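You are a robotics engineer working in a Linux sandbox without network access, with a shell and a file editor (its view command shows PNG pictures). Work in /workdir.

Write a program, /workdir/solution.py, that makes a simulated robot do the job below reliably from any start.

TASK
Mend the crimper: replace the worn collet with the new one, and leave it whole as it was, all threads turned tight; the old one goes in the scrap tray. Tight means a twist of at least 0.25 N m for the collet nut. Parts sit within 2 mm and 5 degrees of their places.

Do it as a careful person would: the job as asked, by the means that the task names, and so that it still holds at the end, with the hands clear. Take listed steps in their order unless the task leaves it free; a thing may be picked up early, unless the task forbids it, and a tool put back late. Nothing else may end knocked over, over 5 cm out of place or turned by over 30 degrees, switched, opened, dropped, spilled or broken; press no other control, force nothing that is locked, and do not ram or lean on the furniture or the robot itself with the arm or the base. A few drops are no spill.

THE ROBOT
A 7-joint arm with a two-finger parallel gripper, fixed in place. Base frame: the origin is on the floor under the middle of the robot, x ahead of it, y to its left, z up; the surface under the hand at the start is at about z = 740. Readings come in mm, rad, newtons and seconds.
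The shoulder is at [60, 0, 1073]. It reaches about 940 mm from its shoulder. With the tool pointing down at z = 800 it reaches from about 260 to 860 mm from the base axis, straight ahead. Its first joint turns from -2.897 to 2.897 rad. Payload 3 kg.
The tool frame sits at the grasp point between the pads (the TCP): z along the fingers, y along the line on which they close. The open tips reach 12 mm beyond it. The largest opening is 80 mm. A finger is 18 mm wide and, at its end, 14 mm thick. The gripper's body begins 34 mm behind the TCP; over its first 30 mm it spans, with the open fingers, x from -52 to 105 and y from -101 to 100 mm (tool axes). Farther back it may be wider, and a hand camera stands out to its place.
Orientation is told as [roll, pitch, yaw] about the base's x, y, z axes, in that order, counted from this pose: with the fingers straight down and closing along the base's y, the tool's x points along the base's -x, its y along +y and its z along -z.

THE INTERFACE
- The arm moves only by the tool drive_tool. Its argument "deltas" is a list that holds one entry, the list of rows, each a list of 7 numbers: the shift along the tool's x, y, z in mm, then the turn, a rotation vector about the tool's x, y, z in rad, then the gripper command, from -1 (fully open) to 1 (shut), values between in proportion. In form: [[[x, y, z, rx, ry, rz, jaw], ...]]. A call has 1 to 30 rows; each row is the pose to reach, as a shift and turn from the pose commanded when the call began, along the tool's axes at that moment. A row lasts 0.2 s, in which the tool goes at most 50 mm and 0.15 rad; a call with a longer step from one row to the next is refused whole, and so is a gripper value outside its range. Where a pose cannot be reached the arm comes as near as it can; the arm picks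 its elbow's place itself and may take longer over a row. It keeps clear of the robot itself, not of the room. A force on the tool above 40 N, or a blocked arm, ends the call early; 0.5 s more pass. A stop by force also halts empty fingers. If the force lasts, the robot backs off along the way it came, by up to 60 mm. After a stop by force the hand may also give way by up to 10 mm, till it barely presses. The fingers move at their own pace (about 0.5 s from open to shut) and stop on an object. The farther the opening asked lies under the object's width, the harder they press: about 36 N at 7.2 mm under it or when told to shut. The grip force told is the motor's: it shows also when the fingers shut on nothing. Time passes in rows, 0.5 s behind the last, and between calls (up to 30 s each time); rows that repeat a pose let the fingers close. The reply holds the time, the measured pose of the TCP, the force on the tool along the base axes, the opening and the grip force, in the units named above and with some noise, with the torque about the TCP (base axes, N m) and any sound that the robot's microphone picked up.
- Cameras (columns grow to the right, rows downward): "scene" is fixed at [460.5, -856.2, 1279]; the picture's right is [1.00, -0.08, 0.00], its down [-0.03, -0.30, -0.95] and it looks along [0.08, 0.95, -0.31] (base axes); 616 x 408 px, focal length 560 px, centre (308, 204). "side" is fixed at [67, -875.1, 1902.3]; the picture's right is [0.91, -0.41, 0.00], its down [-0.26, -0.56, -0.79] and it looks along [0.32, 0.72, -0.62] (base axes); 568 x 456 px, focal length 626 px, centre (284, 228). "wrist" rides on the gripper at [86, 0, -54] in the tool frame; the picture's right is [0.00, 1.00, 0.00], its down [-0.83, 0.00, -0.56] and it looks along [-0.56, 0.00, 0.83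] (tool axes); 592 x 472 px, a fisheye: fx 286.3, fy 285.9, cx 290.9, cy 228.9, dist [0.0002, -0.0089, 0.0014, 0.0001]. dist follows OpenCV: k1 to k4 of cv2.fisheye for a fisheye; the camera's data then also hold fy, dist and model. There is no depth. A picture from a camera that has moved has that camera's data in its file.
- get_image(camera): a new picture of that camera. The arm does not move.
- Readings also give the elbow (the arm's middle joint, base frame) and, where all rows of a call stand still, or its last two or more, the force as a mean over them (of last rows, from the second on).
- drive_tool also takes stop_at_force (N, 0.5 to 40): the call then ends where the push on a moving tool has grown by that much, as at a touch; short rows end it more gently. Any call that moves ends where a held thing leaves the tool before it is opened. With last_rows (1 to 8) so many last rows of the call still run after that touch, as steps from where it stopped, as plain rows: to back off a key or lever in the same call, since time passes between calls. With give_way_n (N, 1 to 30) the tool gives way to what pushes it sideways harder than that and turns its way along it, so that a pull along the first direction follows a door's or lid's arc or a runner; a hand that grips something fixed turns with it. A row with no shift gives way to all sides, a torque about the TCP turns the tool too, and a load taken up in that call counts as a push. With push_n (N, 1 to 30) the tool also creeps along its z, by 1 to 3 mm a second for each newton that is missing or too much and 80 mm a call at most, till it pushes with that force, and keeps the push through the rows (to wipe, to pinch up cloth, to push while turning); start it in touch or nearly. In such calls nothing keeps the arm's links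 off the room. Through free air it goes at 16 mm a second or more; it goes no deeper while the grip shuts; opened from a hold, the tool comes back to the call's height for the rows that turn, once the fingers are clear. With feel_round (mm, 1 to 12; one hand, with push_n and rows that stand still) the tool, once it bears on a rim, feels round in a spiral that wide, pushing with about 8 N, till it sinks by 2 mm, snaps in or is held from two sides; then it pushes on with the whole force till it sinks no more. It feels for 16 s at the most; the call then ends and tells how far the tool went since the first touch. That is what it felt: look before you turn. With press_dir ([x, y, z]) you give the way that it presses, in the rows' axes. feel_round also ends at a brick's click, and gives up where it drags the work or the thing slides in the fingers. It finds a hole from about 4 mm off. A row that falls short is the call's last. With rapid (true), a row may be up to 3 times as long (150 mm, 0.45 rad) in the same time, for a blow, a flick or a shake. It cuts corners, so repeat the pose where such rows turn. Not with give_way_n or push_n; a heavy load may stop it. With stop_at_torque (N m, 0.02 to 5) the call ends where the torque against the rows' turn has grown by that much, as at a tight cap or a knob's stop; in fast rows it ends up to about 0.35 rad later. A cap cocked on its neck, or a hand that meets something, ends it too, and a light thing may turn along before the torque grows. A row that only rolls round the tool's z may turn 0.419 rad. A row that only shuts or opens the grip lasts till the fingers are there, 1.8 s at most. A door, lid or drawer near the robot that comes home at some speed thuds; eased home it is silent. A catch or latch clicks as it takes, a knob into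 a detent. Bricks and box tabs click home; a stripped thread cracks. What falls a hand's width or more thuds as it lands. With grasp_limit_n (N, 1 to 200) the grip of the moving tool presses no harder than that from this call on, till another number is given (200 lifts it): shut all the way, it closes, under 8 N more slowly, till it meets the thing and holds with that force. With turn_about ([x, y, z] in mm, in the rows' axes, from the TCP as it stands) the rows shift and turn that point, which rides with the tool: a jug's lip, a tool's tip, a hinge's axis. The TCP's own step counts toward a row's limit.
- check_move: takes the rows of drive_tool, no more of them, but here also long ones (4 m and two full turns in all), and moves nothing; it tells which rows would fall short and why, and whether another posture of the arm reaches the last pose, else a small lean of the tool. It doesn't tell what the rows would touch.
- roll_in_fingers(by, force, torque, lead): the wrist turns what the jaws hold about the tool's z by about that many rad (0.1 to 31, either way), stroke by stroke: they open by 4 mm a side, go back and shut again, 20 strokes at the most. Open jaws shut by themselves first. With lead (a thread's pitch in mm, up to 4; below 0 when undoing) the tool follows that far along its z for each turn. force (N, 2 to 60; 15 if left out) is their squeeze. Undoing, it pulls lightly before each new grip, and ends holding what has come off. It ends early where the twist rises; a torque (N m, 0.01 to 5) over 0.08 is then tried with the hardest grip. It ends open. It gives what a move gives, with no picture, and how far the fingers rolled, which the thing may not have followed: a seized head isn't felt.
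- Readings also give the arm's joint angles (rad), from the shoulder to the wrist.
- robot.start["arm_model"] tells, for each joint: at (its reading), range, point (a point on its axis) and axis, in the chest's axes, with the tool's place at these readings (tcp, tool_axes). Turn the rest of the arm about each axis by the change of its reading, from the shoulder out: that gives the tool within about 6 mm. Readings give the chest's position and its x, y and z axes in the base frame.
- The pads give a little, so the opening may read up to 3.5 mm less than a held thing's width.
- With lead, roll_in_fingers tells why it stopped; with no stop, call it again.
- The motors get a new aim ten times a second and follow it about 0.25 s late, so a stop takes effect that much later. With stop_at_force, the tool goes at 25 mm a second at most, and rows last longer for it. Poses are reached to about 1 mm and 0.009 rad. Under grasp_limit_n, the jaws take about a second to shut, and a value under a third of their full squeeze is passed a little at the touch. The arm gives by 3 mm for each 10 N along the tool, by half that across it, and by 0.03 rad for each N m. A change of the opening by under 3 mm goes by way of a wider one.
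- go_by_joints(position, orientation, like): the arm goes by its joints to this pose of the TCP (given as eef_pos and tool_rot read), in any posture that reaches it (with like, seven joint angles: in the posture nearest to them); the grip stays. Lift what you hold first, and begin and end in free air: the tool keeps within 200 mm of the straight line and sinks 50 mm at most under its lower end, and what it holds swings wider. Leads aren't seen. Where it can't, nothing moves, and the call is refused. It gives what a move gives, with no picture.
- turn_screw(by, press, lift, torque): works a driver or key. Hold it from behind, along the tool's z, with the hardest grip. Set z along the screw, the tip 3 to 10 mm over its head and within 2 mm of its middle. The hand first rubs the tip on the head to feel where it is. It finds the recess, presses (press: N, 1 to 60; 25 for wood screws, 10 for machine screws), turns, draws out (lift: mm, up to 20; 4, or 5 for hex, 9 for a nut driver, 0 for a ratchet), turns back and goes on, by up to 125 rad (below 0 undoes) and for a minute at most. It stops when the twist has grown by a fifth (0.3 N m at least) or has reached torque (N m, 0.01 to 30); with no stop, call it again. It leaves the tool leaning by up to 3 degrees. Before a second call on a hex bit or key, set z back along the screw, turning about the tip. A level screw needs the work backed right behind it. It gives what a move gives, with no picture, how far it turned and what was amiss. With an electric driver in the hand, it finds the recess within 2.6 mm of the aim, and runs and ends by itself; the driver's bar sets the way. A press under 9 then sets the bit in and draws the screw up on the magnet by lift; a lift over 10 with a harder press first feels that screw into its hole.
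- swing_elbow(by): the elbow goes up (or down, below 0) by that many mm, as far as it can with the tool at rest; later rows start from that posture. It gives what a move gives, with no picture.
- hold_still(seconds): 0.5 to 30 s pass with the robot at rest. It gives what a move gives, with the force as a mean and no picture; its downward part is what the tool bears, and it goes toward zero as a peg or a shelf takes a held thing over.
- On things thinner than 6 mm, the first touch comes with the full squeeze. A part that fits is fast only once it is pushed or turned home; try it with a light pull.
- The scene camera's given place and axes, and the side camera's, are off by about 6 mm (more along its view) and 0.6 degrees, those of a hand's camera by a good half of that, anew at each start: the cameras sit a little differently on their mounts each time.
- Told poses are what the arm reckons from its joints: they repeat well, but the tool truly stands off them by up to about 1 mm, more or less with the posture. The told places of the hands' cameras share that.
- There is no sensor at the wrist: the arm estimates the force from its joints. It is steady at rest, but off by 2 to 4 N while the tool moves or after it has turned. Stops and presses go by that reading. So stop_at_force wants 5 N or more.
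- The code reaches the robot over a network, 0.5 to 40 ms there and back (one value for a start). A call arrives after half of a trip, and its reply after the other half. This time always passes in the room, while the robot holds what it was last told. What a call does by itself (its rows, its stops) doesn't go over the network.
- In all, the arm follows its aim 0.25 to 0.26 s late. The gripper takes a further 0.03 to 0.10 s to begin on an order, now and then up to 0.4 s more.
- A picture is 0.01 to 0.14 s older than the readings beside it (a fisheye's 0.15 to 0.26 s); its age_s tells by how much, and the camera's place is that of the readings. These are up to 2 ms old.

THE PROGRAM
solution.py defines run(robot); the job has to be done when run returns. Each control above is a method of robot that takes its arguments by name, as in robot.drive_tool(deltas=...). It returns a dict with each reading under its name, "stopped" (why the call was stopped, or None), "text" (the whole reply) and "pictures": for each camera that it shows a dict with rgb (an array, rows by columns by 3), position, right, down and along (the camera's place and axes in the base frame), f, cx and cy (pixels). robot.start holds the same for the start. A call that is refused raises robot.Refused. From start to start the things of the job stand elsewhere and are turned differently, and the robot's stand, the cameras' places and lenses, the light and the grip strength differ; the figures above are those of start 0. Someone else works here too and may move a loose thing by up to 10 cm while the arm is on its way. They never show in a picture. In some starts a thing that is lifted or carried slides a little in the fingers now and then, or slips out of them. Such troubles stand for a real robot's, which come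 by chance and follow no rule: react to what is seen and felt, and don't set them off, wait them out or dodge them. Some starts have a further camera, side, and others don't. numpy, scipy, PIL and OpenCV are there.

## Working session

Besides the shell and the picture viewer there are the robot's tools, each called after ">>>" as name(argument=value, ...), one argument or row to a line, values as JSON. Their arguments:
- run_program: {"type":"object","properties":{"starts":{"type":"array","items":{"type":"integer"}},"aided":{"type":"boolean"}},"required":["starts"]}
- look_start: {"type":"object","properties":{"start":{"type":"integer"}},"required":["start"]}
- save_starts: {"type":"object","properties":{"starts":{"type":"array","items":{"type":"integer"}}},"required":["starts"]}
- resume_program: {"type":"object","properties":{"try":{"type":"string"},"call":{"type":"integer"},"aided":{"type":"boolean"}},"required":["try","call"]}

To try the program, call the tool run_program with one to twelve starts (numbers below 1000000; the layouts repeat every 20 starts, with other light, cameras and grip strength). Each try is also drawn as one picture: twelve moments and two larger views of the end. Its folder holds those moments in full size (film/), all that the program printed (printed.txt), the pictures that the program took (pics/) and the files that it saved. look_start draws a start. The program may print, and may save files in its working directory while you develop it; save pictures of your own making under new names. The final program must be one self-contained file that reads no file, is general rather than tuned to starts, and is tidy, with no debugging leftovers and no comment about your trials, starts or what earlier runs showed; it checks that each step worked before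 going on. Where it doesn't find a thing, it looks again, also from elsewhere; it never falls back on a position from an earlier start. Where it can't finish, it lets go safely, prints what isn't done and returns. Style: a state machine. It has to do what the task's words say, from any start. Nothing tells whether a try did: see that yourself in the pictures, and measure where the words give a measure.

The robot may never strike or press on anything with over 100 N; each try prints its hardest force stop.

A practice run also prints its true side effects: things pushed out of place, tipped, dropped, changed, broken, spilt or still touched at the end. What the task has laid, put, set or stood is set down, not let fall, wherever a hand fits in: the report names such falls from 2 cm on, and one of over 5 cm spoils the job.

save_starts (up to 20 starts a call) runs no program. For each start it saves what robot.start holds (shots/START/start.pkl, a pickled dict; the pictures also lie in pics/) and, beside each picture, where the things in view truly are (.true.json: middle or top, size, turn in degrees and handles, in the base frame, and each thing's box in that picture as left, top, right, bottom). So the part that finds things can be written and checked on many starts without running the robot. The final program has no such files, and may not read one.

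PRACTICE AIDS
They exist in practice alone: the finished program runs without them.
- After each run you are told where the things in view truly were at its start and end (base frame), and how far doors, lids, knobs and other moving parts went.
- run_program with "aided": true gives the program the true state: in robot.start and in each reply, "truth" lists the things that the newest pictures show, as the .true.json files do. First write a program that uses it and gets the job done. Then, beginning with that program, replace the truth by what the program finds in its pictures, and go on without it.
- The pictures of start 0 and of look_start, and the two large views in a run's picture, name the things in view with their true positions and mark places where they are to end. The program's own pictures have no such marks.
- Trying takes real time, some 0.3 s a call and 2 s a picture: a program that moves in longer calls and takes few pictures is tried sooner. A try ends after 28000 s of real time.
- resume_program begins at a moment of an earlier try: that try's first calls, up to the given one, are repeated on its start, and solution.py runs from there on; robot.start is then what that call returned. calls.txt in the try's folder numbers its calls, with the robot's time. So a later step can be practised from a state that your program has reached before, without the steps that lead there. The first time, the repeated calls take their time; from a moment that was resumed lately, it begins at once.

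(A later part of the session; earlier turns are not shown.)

View /workdir/pics/t.png

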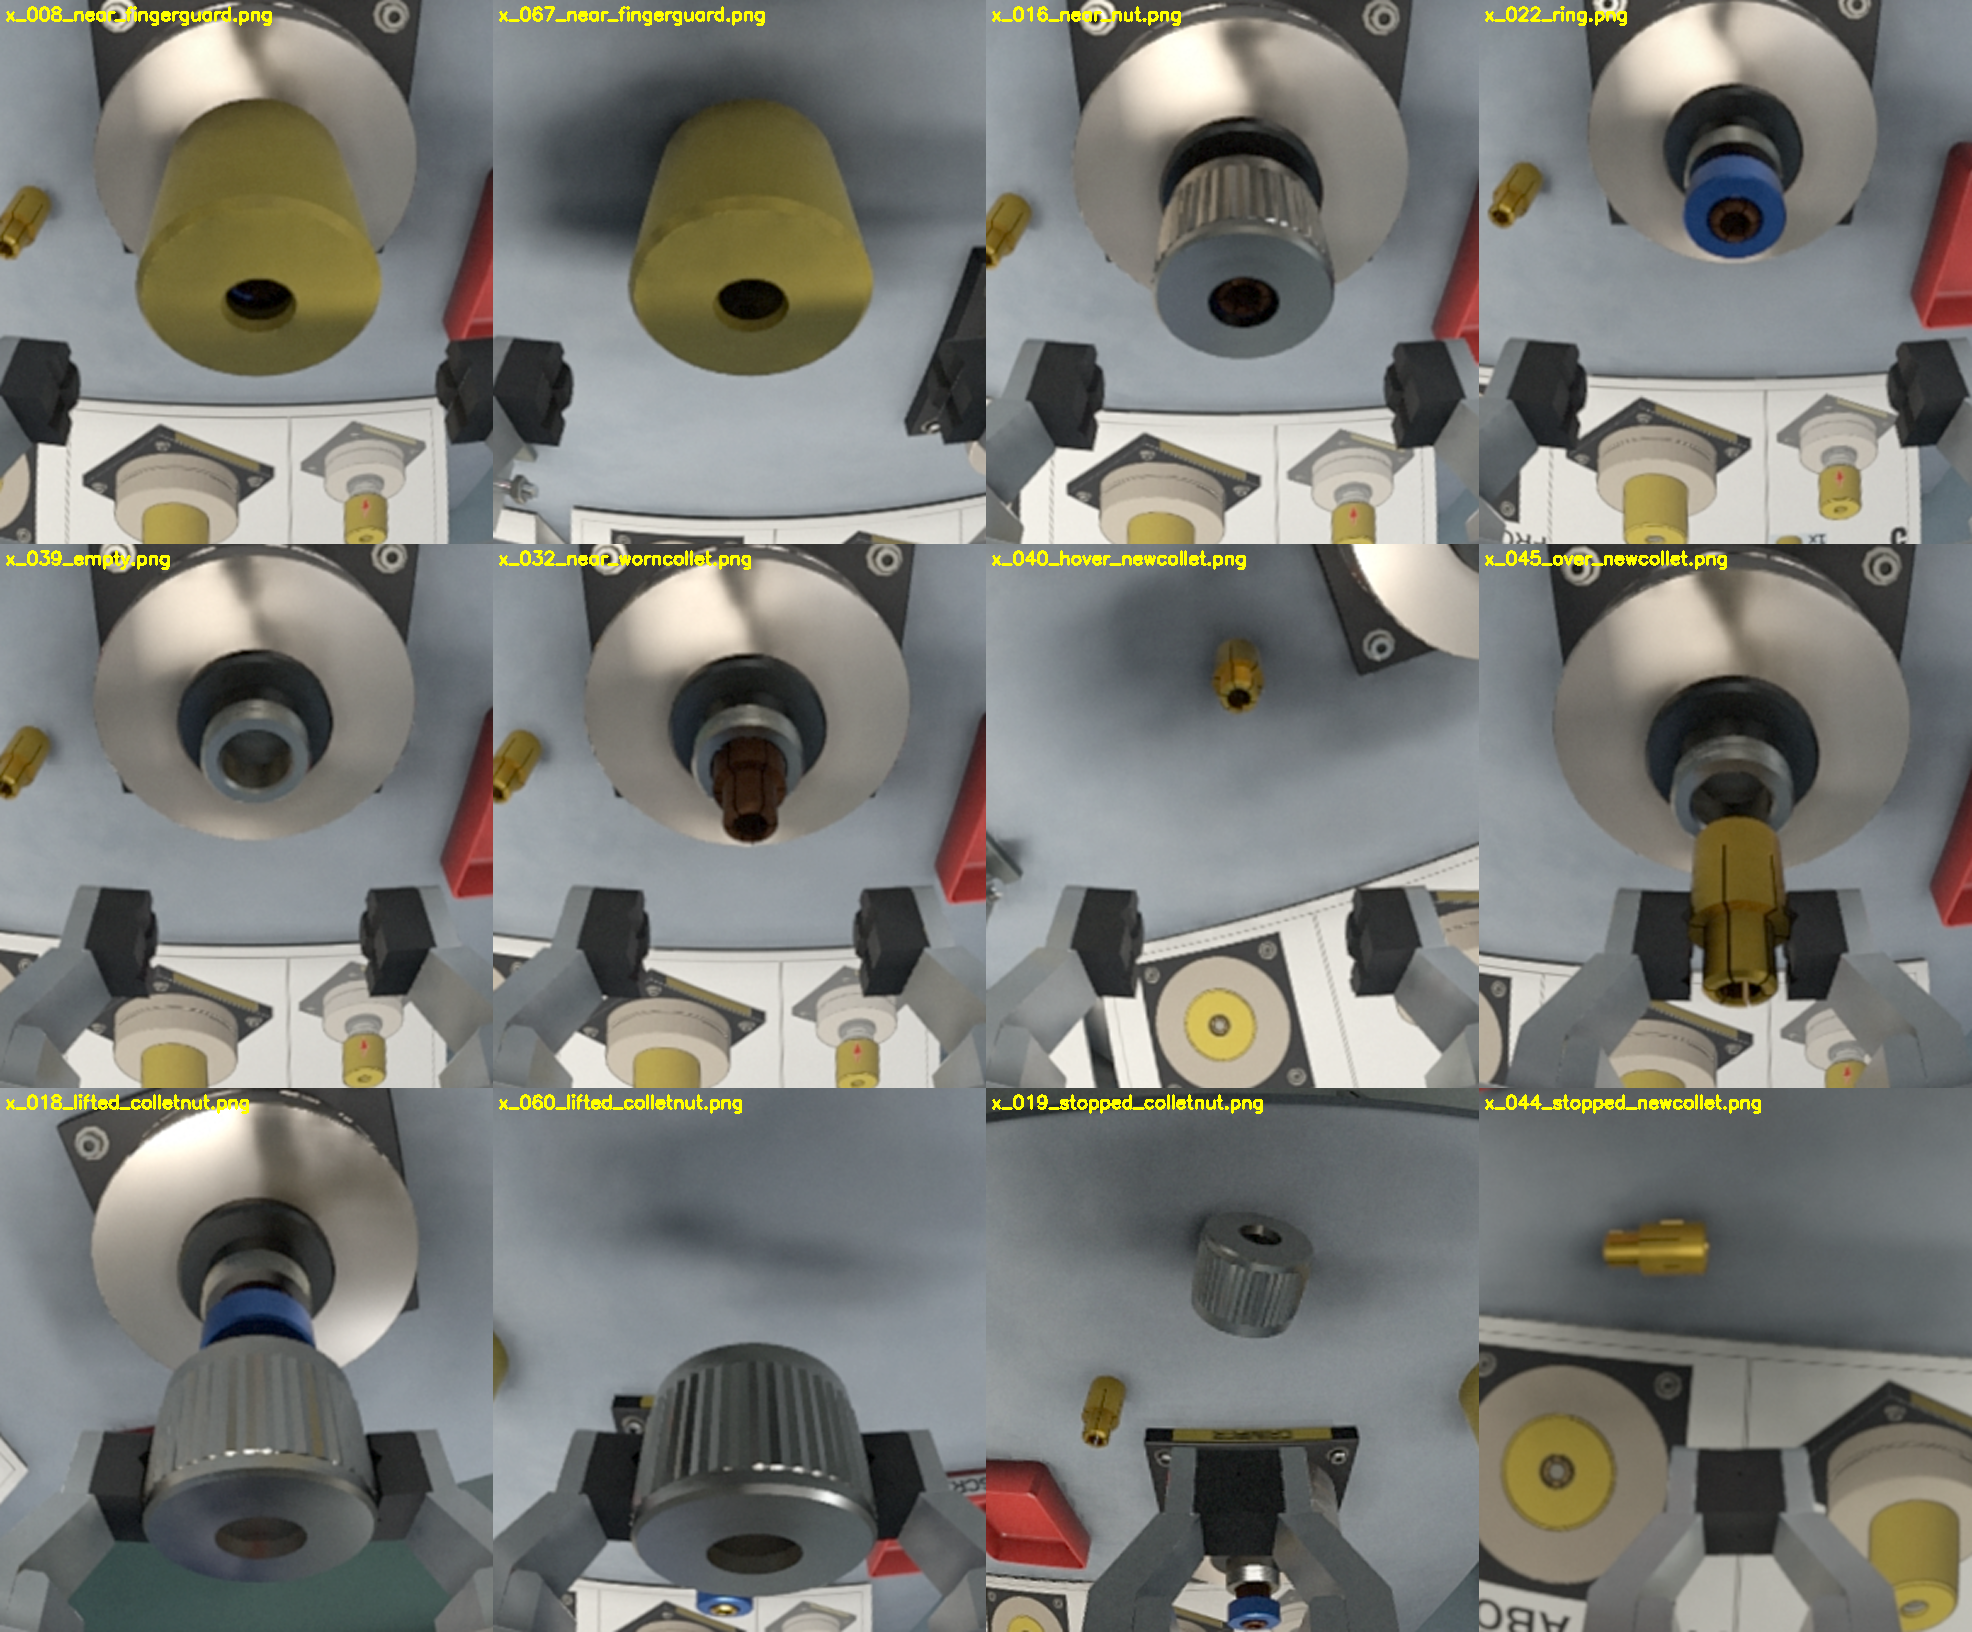

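```bash
mkdir -p /workdir/dev; cd /workdir/dev; cat > v0.py <<'E'
import numpy as np, cv2, pickle, glob
from scipy.spatial.transform import Rotation as Rot
from scipy.optimize import least_squares
np.set_printoptions(precision=2,suppress=True,linewidth=200)
R0=np.diag([-1.,1.,-1.]); UP=np.array([0,0,1.])
def rot_of(rpy): return Rot.from_euler('xyz',rpy).as_matrix()@R0
MOUNT=np.array([[0,1,0],[-.8271,0,-.5621],[-.5621,0,.8271]])
class View:
    def __init__(s,f):
        d=pickle.load(open(f[:-4]+'.pkl','rb')); s.f=f; s.pic=p=d['pic']; s.last=d['last']; s.truth={t['name']:t for t in d['truth'] or []}
        s.rgb=cv2.imread(f[:-4]+'.png')[:,:,::-1]
        s.img=cv2.GaussianBlur(np.sqrt(s.rgb.astype(np.float32)+6),(0,0),.7)
        s.M0=np.array([p['right'],p['down'],p['along']]); s.C0=np.array(p['position'])
        s.R=Rot.from_matrix(s.M0.T@MOUNT).as_matrix(); s.P=np.array(s.last['eef_pos']); s.w=s.last['opening']; s.use_eef=False
        s.mount(np.zeros(6))
    def mount(s,c):
        s.C=(s.P+s.R@[86.4,0,-54] if s.use_eef else s.C0)+s.R@c[:3]; s.M=Rot.from_rotvec(c[3:]/200).as_matrix()@s.M0
    def project(s,X):
        q=(X-s.C)@s.M.T; r=np.hypot(q[...,0],q[...,1])+1e-9; t=np.arctan2(r,q[...,2]); k=s.pic['dist']; t2=t*t
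        g=t*(1+t2*(k[0]+t2*(k[1]+t2*(k[2]+t2*k[3]))))/r
        return np.stack([q[...,0]*g*s.pic['f']+s.pic['cx'],q[...,1]*g*s.pic['fy']+s.pic['cy']],-1)
    def back(s,uv,z):
        a=(np.array(uv,float)-[s.pic['cx'],s.pic['cy']])/[s.pic['f'],s.pic['fy']]; td=np.linalg.norm(a,axis=-1,keepdims=True); t=td.copy(); k=s.pic['dist']
        for _ in range(5): t2=t*t; t=td/(1+t2*(k[0]+t2*(k[1]+t2*(k[2]+t2*k[3]))))
        d=np.concatenate([a/td*np.sin(t),np.cos(t)],-1)@s.M
        return s.C+d*((z-s.C[2])/d[...,2:])
    def behind_hand(s,X):
        a=(X-s.P)@s.R; d=(s.C-s.P)@s.R-a; hid=np.zeros(len(X),bool); h=s.w/2
        boxes=[((-52,-110,-120),(24,110,-34))]
        for lo,hi in [((-10,h+.5,-10),(10,h+16,13)),((-13,h+5,-36),(13,h+29,-7))]:
            boxes+=[(lo,hi),((lo[0],-hi[1],lo[2]),(hi[0],-lo[1],hi[2]))]
        for lo,hi in boxes:
            t0=(lo-a)/(d+1e-9); t1=(hi-a)/(d+1e-9); n=np.minimum(t0,t1).max(1); f=np.maximum(t0,t1).min(1); hid|=(n<f)&(f>0)
        return hid
def inside(prof,r,z):
    c=np.zeros(r.shape,bool)
    for (r0,z0),(r1,z1) in zip(prof,np.roll(prof,-1,0)):
        if z0!=z1: c^=((z0>z)!=(z1>z))&(r<r0+(z-z0)*(r1-r0)/(z1-z0))
    return c
def frame(a):
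    x=np.cross(a,[0.3,1,0.1]); x/=np.linalg.norm(x); return np.array([x,np.cross(a,x),a]).T
STEPS=np.geomspace(.7,90,22)
def blocked(prof,pos,axis,X,C):
    d=C-X; d/=np.linalg.norm(d,axis=1,keepdims=True); Q=X[:,None]+d[:,None]*STEPS[:,None]-pos
    z=Q@axis; r=np.sqrt(np.maximum((Q*Q).sum(-1)-z*z,0)); return inside(prof,r+.03,z).any(1)
def outline(prof,pos,axis,C):
    """(segment, fraction, angle, is rim, is silhouette) for the edges facing C"""
    F=frame(axis); c=(C-pos)@F; rc=np.hypot(c[0],c[1]); ac=np.arctan2(c[1],c[0]); out=[]
    e=np.roll(prof,-1,0)-prof; L=np.linalg.norm(e,axis=1); N=np.stack([e[:,1],-e[:,0]],1)/L[:,None]
    for i,(r,z) in enumerate(prof):
        if r>0:
            a=np.linspace(-np.pi,np.pi,int(24+r*2.5),endpoint=False); dr=rc*np.cos(a)-r
            f0=N[i-1,0]*dr+N[i-1,1]*(c[2]-z)>0; f1=N[i,0]*dr+N[i,1]*(c[2]-z)>0
            convex=e[i-1,0]*e[i,1]-e[i-1,1]*e[i,0]>0
            sil=(f0!=f1)&convex; keep=sil|(f0&f1&((e[i,1]==0)|(e[i-1,1]==0)))
            out+=[(i,0,ac+x,1,k) for x,k in zip(a[keep],sil[keep])]
        if N[i,0]>.3 and L[i]>3:
            cs=(r-N[i,1]/N[i,0]*(c[2]-z))/rc
            if abs(cs)<1:
                n=int(L[i]/1.5); out+=[(i,(j+.5)/n,ac+sg*np.arccos(cs),0,1) for j in range(n) for sg in(-1,1)]
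    return np.array(out)
def points(prof,pos,axis,o):
    i=o[:,0].astype(int); e=(np.roll(prof,-1,0)-prof)[i]; rz=prof[i]+e*o[:,1:2]; cs,sn=np.cos(o[:,2]),np.sin(o[:,2]); F=frame(axis)
    X=np.stack([rz[:,0]*cs,rz[:,0]*sn,rz[:,1]],1)@F.T+pos
    e=e/np.linalg.norm(e,axis=1,keepdims=True)
    T=np.where(o[:,3:4]>0,np.stack([-sn,cs,0*cs],1),np.stack([e[:,0]*cs,e[:,0]*sn,e[:,1]],1))@F.T
    return X,T
def seen(v,thing,others):
    o=outline(*thing,v.C); X,T=points(*thing,o); uv=v.project(X)
    ok=~v.behind_hand(X)&(np.hypot(*(uv-[296,236]).T)<300)&(uv>6).all(1)&(uv<[586,466]).all(1)
    for t in others: ok&=~blocked(*t,X,v.C)
    return o[ok]
def search(v,X,T,reach):
    uv=v.project(X); t=v.project(X+T*.1)-uv; t/=np.linalg.norm(t,axis=1,keepdims=True); n=t[:,::-1]*[1,-1]
    s=np.arange(-reach-1,reach+1.01,.5); prof=0
    for k in(-1.2,0,1.2):
        g=(uv[:,None]+t[:,None]*k+n[:,None]*s[:,None]).astype(np.float32); prof=prof+cv2.remap(v.img,g[...,0],g[...,1],cv2.INTER_CUBIC)/3
    g=np.linalg.norm(prof[:,2:]-prof[:,:-2],axis=2); s=s[1:-1]
    peak=(g[:,1:-1]>=g[:,2:])&(g[:,1:-1]>g[:,:-2]); sc=np.sqrt(g[:,1:-1])*peak*np.exp(-.5*(s[1:-1]/reach*1.3)**2); j=sc.argmax(1)+1; i=np.arange(len(j))
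    a,b,c=g[i,j-1],g[i,j],g[i,j+1]; d=s[j]+.25*(a-c)/np.minimum(a-2*b+c,-1e-6)
    w=np.clip((b-.15)/.5,0,1)*(sc.max(1)>0)
    return uv+n*d[:,None],n,w
def draw(v,things,s=3,box=(145,80,435,420)):
    im=cv2.resize((255*(v.rgb[box[1]:box[3],box[0]:box[2],::-1]/255.)**.7).astype(np.uint8),None,fx=s,fy=s,interpolation=cv2.INTER_CUBIC)
    for t in things:
        o=seen(v,t,things)
        for (u,w),k in zip(v.project(points(*t,o)[0]),o[:,4]): cv2.circle(im,(int((u-box[0]+.5)*s),int((w-box[1]+.5)*s)),1,(0,0,255) if k else (0,255,0),-1)
    return im
A=lambda *p:np.array(p,float)
def cup(R,H,c,cb,h,t,Ri): return A((Ri,0),(R-cb,0),(R,cb),(R,H-c),(R-c,H),(h,H),(h,H-t),(Ri,H-t))
def ringp(R,H,c,h,ch): return A((h+ch,0),(R-c,0),(R,c),(R,H-c),(R-c,H),(h+ch,H),(h,H-ch),(h,ch))
def colletp(R,S,r,H,cb,ct,h): return A((h,0),(R-cb,0),(R,cb),(R,S),(r,S),(r,H-ct),(r-ct,H),(h,H))
def bodyp(R,Z,c,rb,zb,cb,rn,zn,rs,zs,h): return A((0,10),(R,10),(R,Z-c),(R-c,Z),(rb,Z),(rb,zb-cb),(rb-cb,zb),(rn,zb),(rn,zn),(rs,zn),(rs,zs),(h,zs),(h,61),(0,61))
DIM=dict(guard=(cup,[29.5,58,2,.5,9,3,26]),nut=(cup,[21.5,33,1.5,1.5,8,3,16]),ring=(ringp,[15,12,.7,7.8,.5]),collet=(colletp,[10,24,7,38,1,1,4]),body=(bodyp,[55,50,1,25,60,.5,14,67,15.5,75,10.6]))
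def prof(n): return DIM[n][0](*DIM[n][1])
E
cat > t1.py <<'E'
from v0 import *
R='../runs/012_start1/'; c=np.array([510,270,0.])
def things(tag):
    T=[(prof('body'),c+[0,0,740],UP)]
    if 'guard' in tag or 'cal' in tag: T.append((prof('guard'),c+[0,0,790],UP))
    if 'nut' in tag: T.append((prof('nut'),c+[0,0,808],UP))
    if 'ring' in tag: T.append((prof('ring'),c+[0,0,825],UP))
    if 'ring' in tag or 'worn' in tag: T.append((prof('collet'),c+[0,0,801],UP))
    return T
if __name__=='__main__':
    ims=[draw(View(R+f),things(f),2.2) for f in ['x_008_near_fingerguard.png','x_016_near_nut.png','x_025_at_thrustring.png','x_039_empty.png','x_033_at_worncollet.png','x_002_cal.png']]
    cv2.imwrite('../pics/t.png',np.vstack([np.hstack(ims[:3]),np.hstack(ims[3:])]))
E
python3 t1.py
```

```text
(no output)
```

View /workdir/pics/t.png

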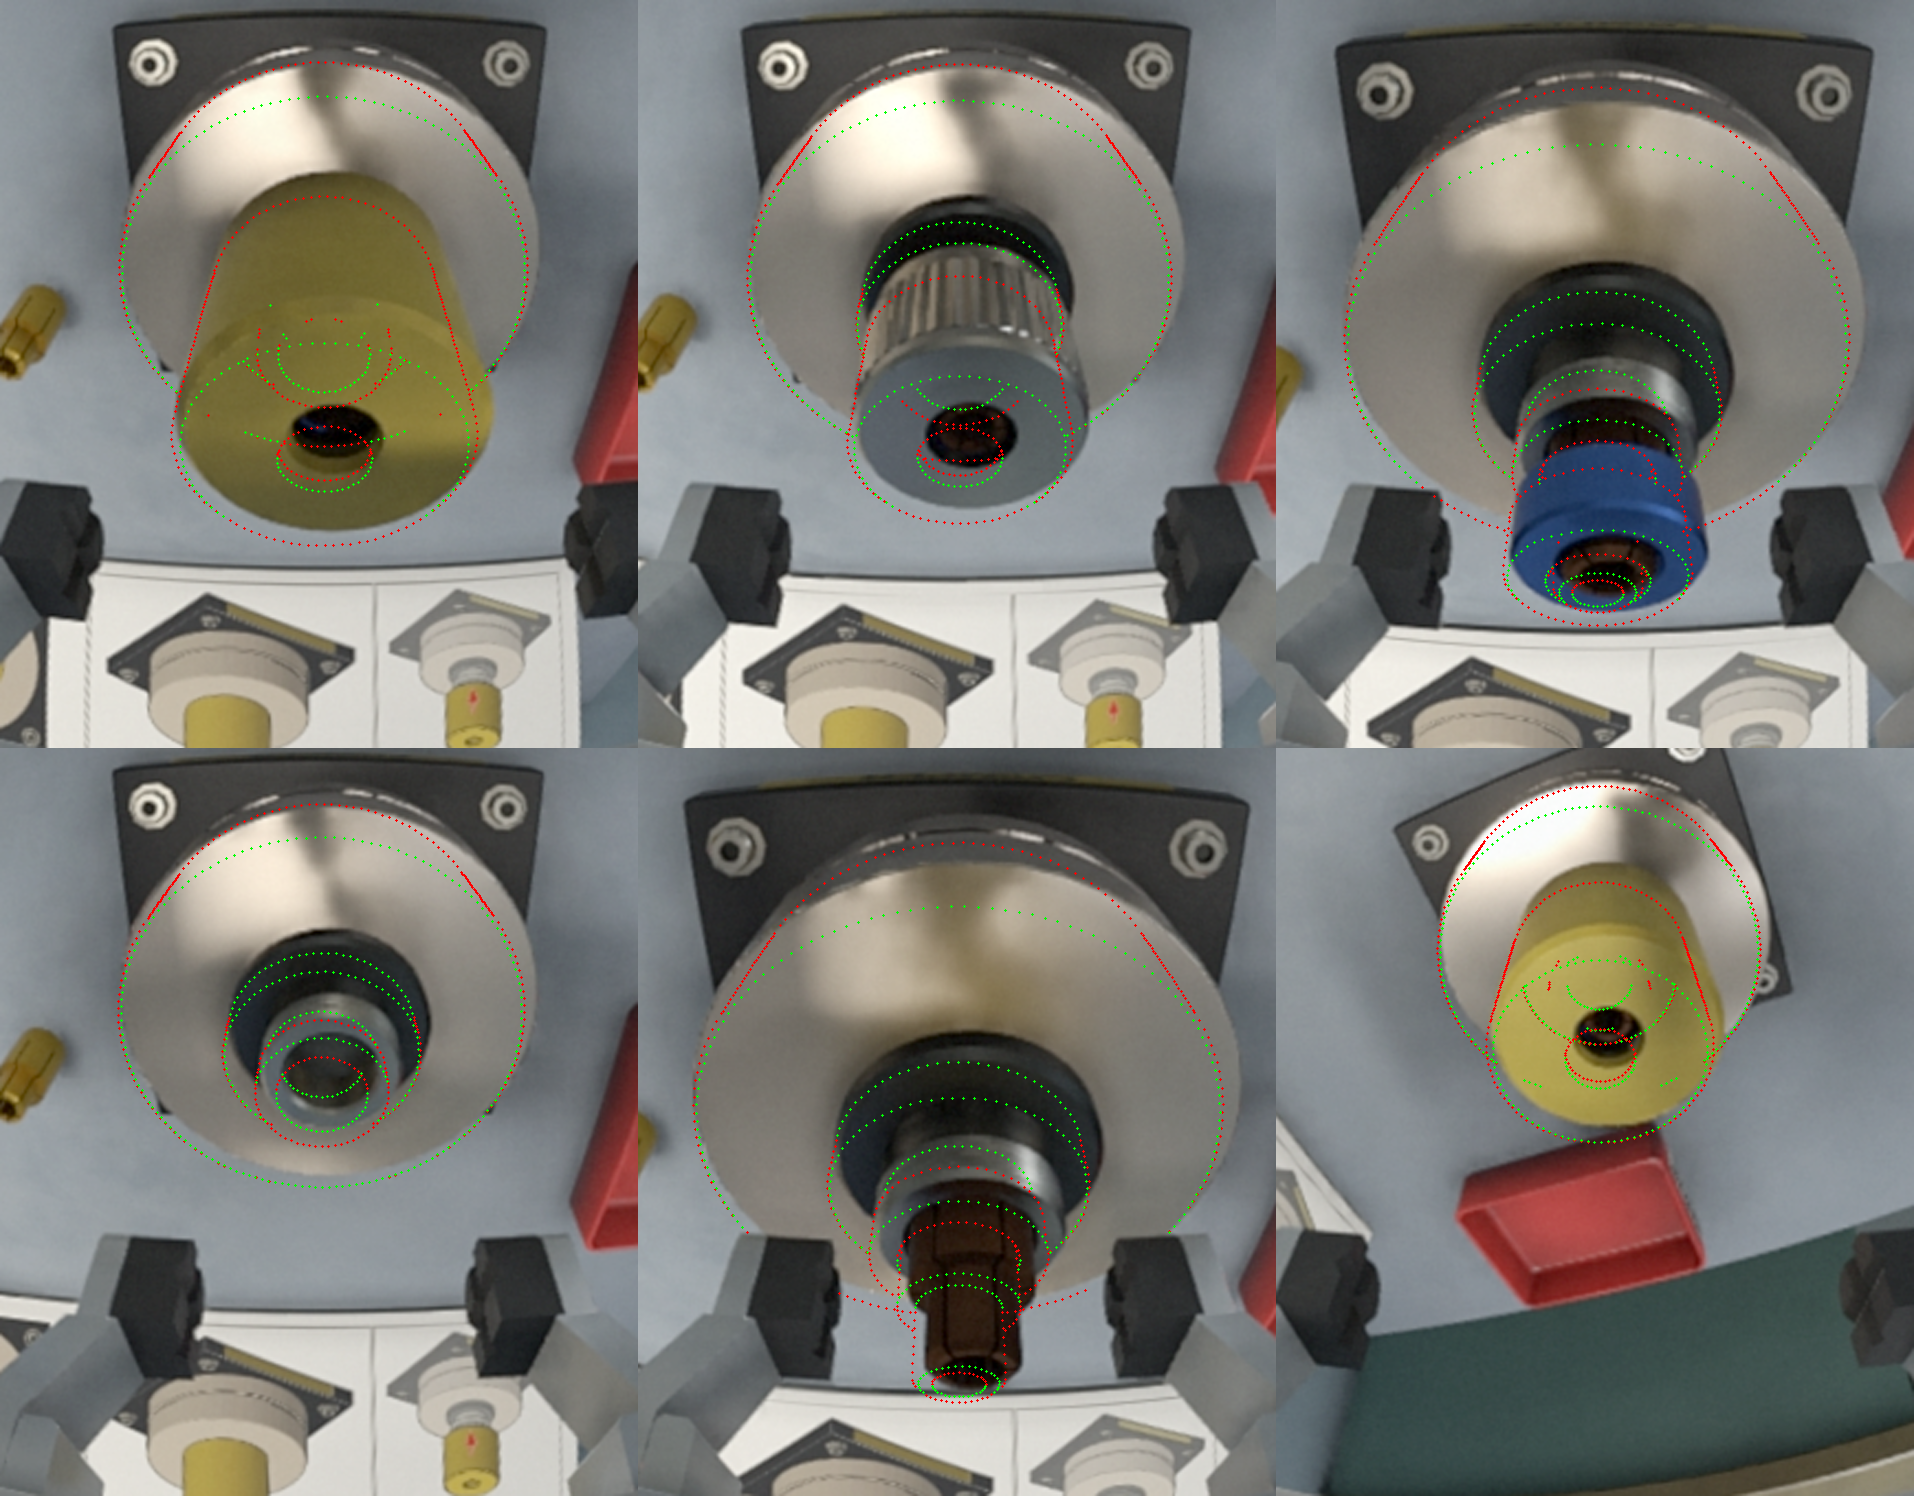

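```bash
cd /workdir; ls; ls runs; ls dev; wc -l aided.py dev/*.py lib.py; cat aided.py
```

```text
__pycache__
aided.py
crop.py
dev
lib.py
mont.py
pics
runs
shots
solution.py
start0
tile.py
zt.py
002_start3
003_start3
004_start3
005_start3
006_start3
007_start3
008_start3
009_start3
010_start0
011_start0
012_start0
012_start1
012_start2
012_start3
t1.py
v0.py
  150 aided.py
   12 dev/t1.py
   95 dev/v0.py
   38 lib.py
  295 total
import numpy as np, pickle, cv2, itertools
from scipy.spatial.transform import Rotation as Rot
np.set_printoptions(precision=2,suppress=True,linewidth=200)
R0=np.diag([-1.,1.,-1.])
def rot_of(rpy): return Rot.from_euler('xyz',rpy).as_matrix()@R0
def yawR(y): return rot_of([0,0,y])
def J(w): return float(np.clip(1-2*w/80,-1,1))
class Lost(Exception): pass
class Arm:
    def __init__(s,robot):
        s.r=robot; s.last=robot.start; s.jaw=J(robot.start['opening']) if robot.start['grip_force']<3 else 1.; s.P=s.p; s.R=s.Rm; s.n=0; s.truth={}; s.log=[]; s.v=0
        s.see(robot.start)
    def see(s,rep):
        s.fresh={t['name']:t for t in rep.get('truth') or []}; s.truth.update(s.fresh)
    @property
    def p(s): return np.array(s.last['eef_pos'],float)
    @property
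    def Rm(s): return rot_of(s.last['tool_rot'])
    def say(s,tag):
        r=s.last; print(tag,'t',r['time_s'],'p',r['eef_pos'],'r',r['tool_rot'],'F',r.get('mean force',r['force']),'T',r['wrist_torque'],'o',r['opening'],'g',r['grip_force'],r.get('heard') or '',(r['stopped'] or '')[:110])
    def path(s,poses,**k):
        rows=[[*map(float,s.R.T@(p-s.P)),*map(float,Rot.from_matrix(s.R.T@R).as_rotvec()),s.jaw] for p,R in poses]
        r=s.last=s.r.drive_tool(deltas=[rows],**k)
        if r['stopped'] or 'push_n' in k:
            if 'measured one' in (r['stopped'] or 'measured one'): s.P,s.R=s.p,s.Rm
            else:
                d=poses[-1][0]-s.P; t=(s.p-s.P)@d/max(d@d,1e-9); s.P=s.P+d*t; s.R=poses[-1][1]
        else: s.P,s.R=poses[-1]
        if s.v or r.get('heard') or (r['stopped'] and 'as was asked' not in r['stopped']): s.say('  ')
        return r
    def go(s,p=None,R=None,w=None,step=35,astep=.14,hold=1,**k):
        p=s.P if p is None else np.array(p,float); R=s.R if R is None else R
        if w is not None: s.jaw=J(w)
        d=p-s.P; rv=Rot.from_matrix(R@s.R.T).as_rotvec()
        n=min(30-hold,int(max(1,np.ceil(np.linalg.norm(d)/step),np.ceil(np.linalg.norm(rv)/astep))))
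        poses=[(s.P+d*(i+1)/n,Rot.from_rotvec(rv*(i+1)/n).as_matrix()@s.R) for i in range(n)]
        return s.path(poses+poses[-1:]*hold,**k)
    def grip(s,w,**k):
        s.jaw=J(w); return s.path([(s.P,s.R)]*2,**k)
    def shot(s,tag,cam='wrist'):
        rep=s.r.get_image(camera=cam); s.see(rep); pic=dict(rep['pictures'][cam])
        s.n+=1; cv2.imwrite(f'x_{s.n:03d}_{tag}.png',pic.pop('rgb')[:,:,::-1])
        pickle.dump(dict(pic=pic,truth=rep.get('truth'),last={k:v for k,v in s.last.items() if k not in('pictures','truth')}),open(f'x_{s.n:03d}_{tag}.pkl','wb'))
def box(x0,x1,y0,y1,z0,z1,d=10):
    g=lambda a,b:np.linspace(a,b,max(2,int((b-a)/d)+1))
    P=np.array(list(itertools.product(g(x0,x1),g(y0,y1),g(z0,z1))))
    return P[(P[:,0]==x0)|(P[:,0]==x1)|(P[:,1]==y0)|(P[:,1]==y1)|(P[:,2]==z1)]
HAND=np.vstack([box(-52,35,-101,101,-90,-34),box(35,105,-25,25,-90,-34)])
def hand(w): return np.vstack([HAND,box(-10,10,w/2,w/2+22,-34,12),box(-10,10,-w/2-22,-w/2,-34,12)])
def clear(p,R,w,obs):
    Q=hand(w)@R.T+p; m=99
    for (x,y,r,top) in obs:
        m=min(m,np.maximum(np.hypot(Q[:,0]-x,Q[:,1]-y)-r,Q[:,2]-top).min())
    return m
H={'finger guard':58,'collet nut':33,'thrust ring':12,'worn collet':38,'new collet':38}
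D={'finger guard':59,'collet nut':43,'thrust ring':30,'worn collet':20,'new collet':20}
G={'finger guard':42,'collet nut':21,'thrust ring':13.5,'worn collet':30,'new collet':30}
SEAT={'finger guard':790,'collet nut':808,'thrust ring':825,'worn collet':801,'new collet':801}
def run(robot,stop_at=None):
    a=Arm(robot); Z=yawR(0)
    c=np.array(a.truth['finger guard']['centre'][:2],float)
    def T(n): t=a.truth[n]; return np.array(t.get('centre',t.get('top')),float)
    def show(n): t=a.fresh.get(n); return t and (t['centre'],t['yaw'],t['tilt'],t['foot_top_z'])
    def obs(skip):
        o=[(*c,85,752),(*c,56,791),(*c,26,803),(*c,17,840),(*T('scrap')[:2],70,770),(c[0]+100,c[1]-330,80,810)]
        return o+[(*T(n)[:2],D[n]/2,740+H[n]) for n in H if n!=skip and n in a.truth and np.linalg.norm(T(n)[:2]-c)>30]
    def best_yaw(p,w,n):
        return max(np.arange(-1.4,1.5,.2),key=lambda y:min(clear(p,yawR(y),w,obs(n)),15)-abs(y)*3)
    def spot(n):
        best=None
        for dx in range(-190,-60,20):
            for dy in range(-170,200,20):
                q=c+[dx,dy]; m=min(np.hypot(*(q-o[:2]))-o[2]-D[n]/2 for o in obs(n))
                if m<35: continue
                sc=min(clear(np.array([*q,740+G[n]]),Z,min(80,D[n]+24),obs(n)),25)+min(m,60)/3-np.hypot(dx,dy)/20-(abs(dy)<120)*30*(n=='finger guard')
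                if best is None or sc>best[0]: best=(sc,q)
        return best[1]
    def check(n,tag):
        a.shot(tag+'_'+n.replace(' ',''))
        t=a.fresh.get(n); off=t and a.Rm.T@(np.array(t['centre'])-a.p)
        print(tag,n,'o',a.last['opening'],'off',off,'tilt',t and t['tilt'],'t',a.last['time_s'])
        if a.last['opening']<D[n]-8:
            a.say('LOST'); a.go([*a.P[:2],930],w=80); a.shot('lost'); print('   ->',show(n)); a.shot('losts','scene'); print('   ->',show(n)); raise Lost
    def go(n,*x,**k):
        r=a.go(*x,**k)
        if r['opening']<D[n]-8 or r['stopped'] and 'as was asked' not in r['stopped']: check(n,'stopped')
        return r
    def pick(n):
        while True:
            p=T(n); w=min(80,D[n]+24); z=a.truth[n]['foot_top_z'][0]+G[n]; y=best_yaw(np.array([*p[:2],z]),w,n) if z<800 else 0
            a.go([*a.P[:2],max(a.P[2],885)]); a.go([*p[:2],max(885,z+60)],yawR(y),w=w); a.shot('hover_'+n.replace(' ',''))
            if np.linalg.norm(T(n)-p)>3: print('MOVED at hover',n,p,T(n)); continue
            a.go([*p[:2],z+45]); a.shot('near_'+n.replace(' ',''))
            if np.linalg.norm(T(n)-p)>3: print('MOVED at near',n,p,T(n)); continue
            a.go([*p[:2],z],stop_at_force=8); a.shot('at_'+n.replace(' ',''))
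            if np.linalg.norm(T(n)-p)>3: print('MOVED at grip',n,p,T(n)); continue
            break
        a.grip(0,grasp_limit_n=30); check(n,'gripped'); lift(n,z)
    def lift(n,z):
        go(n,[*a.P[:2],z+35],step=8); go(n,[*a.P[:2],(855 if n in('finger guard','collet nut','thrust ring') else 830)+G[n]]); check(n,'lifted')
    def put(n,q,z0,seat=8,y=None):
        w=min(80,D[n]+24); z=z0+G[n]
        if y is None: y=best_yaw(np.array([*q,z]),w,n) if z<800 else 0
        go(n,[*q,a.P[2]],yawR(y)); check(n,'over')
        if z<800: go(n,[*q,z+12])
        go(n,[*q,z-6],step=4,stop_at_force=seat); print('   put dz',a.p[2]-z); check(n,'down')
    def let(n):
        a.grip(min(80,D[n]+24)); a.go([*a.P[:2],a.P[2]+60]); a.shot('left_'+n.replace(' ','')); print('   left',n,show(n))
    def again(f,n):
        for i in range(3):
            try: return f()
            except Lost:
                if a.truth[n]['tilt']>3 or a.truth[n]['foot_top_z'][0]<730: print('GIVE UP',n); raise SystemExit
    def unscrew():
        n='collet nut'; z=808+G[n]; a.go([*a.P[:2],900]); a.go([*c,900],Z,w=62); a.shot('hover_nut'); a.go([*c,870]); a.shot('near_nut'); a.go([*c,z],stop_at_force=10); a.go([*c,z])
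        for i in range(14):
            a.go([*c,z],w=58,hold=0); a.go(None,yawR(-1.3),astep=.4); a.grip(0,grasp_limit_n=34)
            a.go([*c,z+.62],yawR(1.3),astep=.3,hold=0); z=a.p[2]
            if i>=6:
                a.go([*c,z+3.5],step=1.2,hold=2)
                if a.p[2]>z+2: print('off after',i+1,a.p); break
                a.go([*c,z])
            a.grip(58)
        check(n,'off'); lift(n,z)
    def screw():
        for i in range(14):
            r=a.go([*c,a.P[2]+.62],yawR(-1.3),astep=.2,hold=0,push_n=5,stop_at_torque=.3); a.say('screw')
            if r['stopped']: break
            z=a.p[2]; a.grip(58); a.go([*c,z],yawR(-1.3),hold=0); a.go(None,yawR(1.3),astep=.4); a.grip(0,grasp_limit_n=34)
        a.shot('tight'); print(show('collet nut'))
        for k in range(8):
            a.go(R=Rot.from_rotvec([0,0,-.01]).as_matrix()@a.R,hold=2); a.say('nudge')
        a.shot('tight2'); print(show('collet nut'))
    a.go([*c,1000],Z); a.shot('top')
    for dx,dy,z,y in [(0,0,930,1.2),(0,0,930,-1.2),(60,0,920,0),(-40,-100,1000,0),(-40,100,1000,0)]: a.go([c[0]+dx,c[1]+dy,z],yawR(y),astep=.14); a.shot('cal')
    try:
        n='finger guard'; again(lambda:(pick(n),put(n,spot(n),740),let(n)),n)
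        n='collet nut'
        try: unscrew(); put(n,spot(n),740); let(n)
        except Lost:
            if a.truth[n]['tilt']>3: raise SystemExit
            again(lambda:(pick(n),put(n,spot(n),740),let(n)),n)
        n='thrust ring'; a.go([*a.P[:2],900]); a.go([*c,900],Z); a.shot('ring'); again(lambda:(pick(n),put(n,spot(n),740),let(n)),n)
        n='worn collet'; again(lambda:(pick(n),put(n,T('scrap')[:2],744),let(n)),n)
        n='new collet'; a.go([*a.P[:2],900]); a.go([*c,880],Z); a.shot('empty'); again(lambda:(pick(n),put(n,c,801),let(n)),n)
        n='thrust ring'; again(lambda:(pick(n),put(n,c,825),let(n)),n)
        n='collet nut'; again(lambda:(pick(n),put(n,c,813,y=1.3)),n); screw(); let(n)
        n='finger guard'; again(lambda:(pick(n),put(n,c,790,15),let(n)),n)
        a.go([*c,950]); a.shot('end'); print('DONE')
    except SystemExit: pass
```

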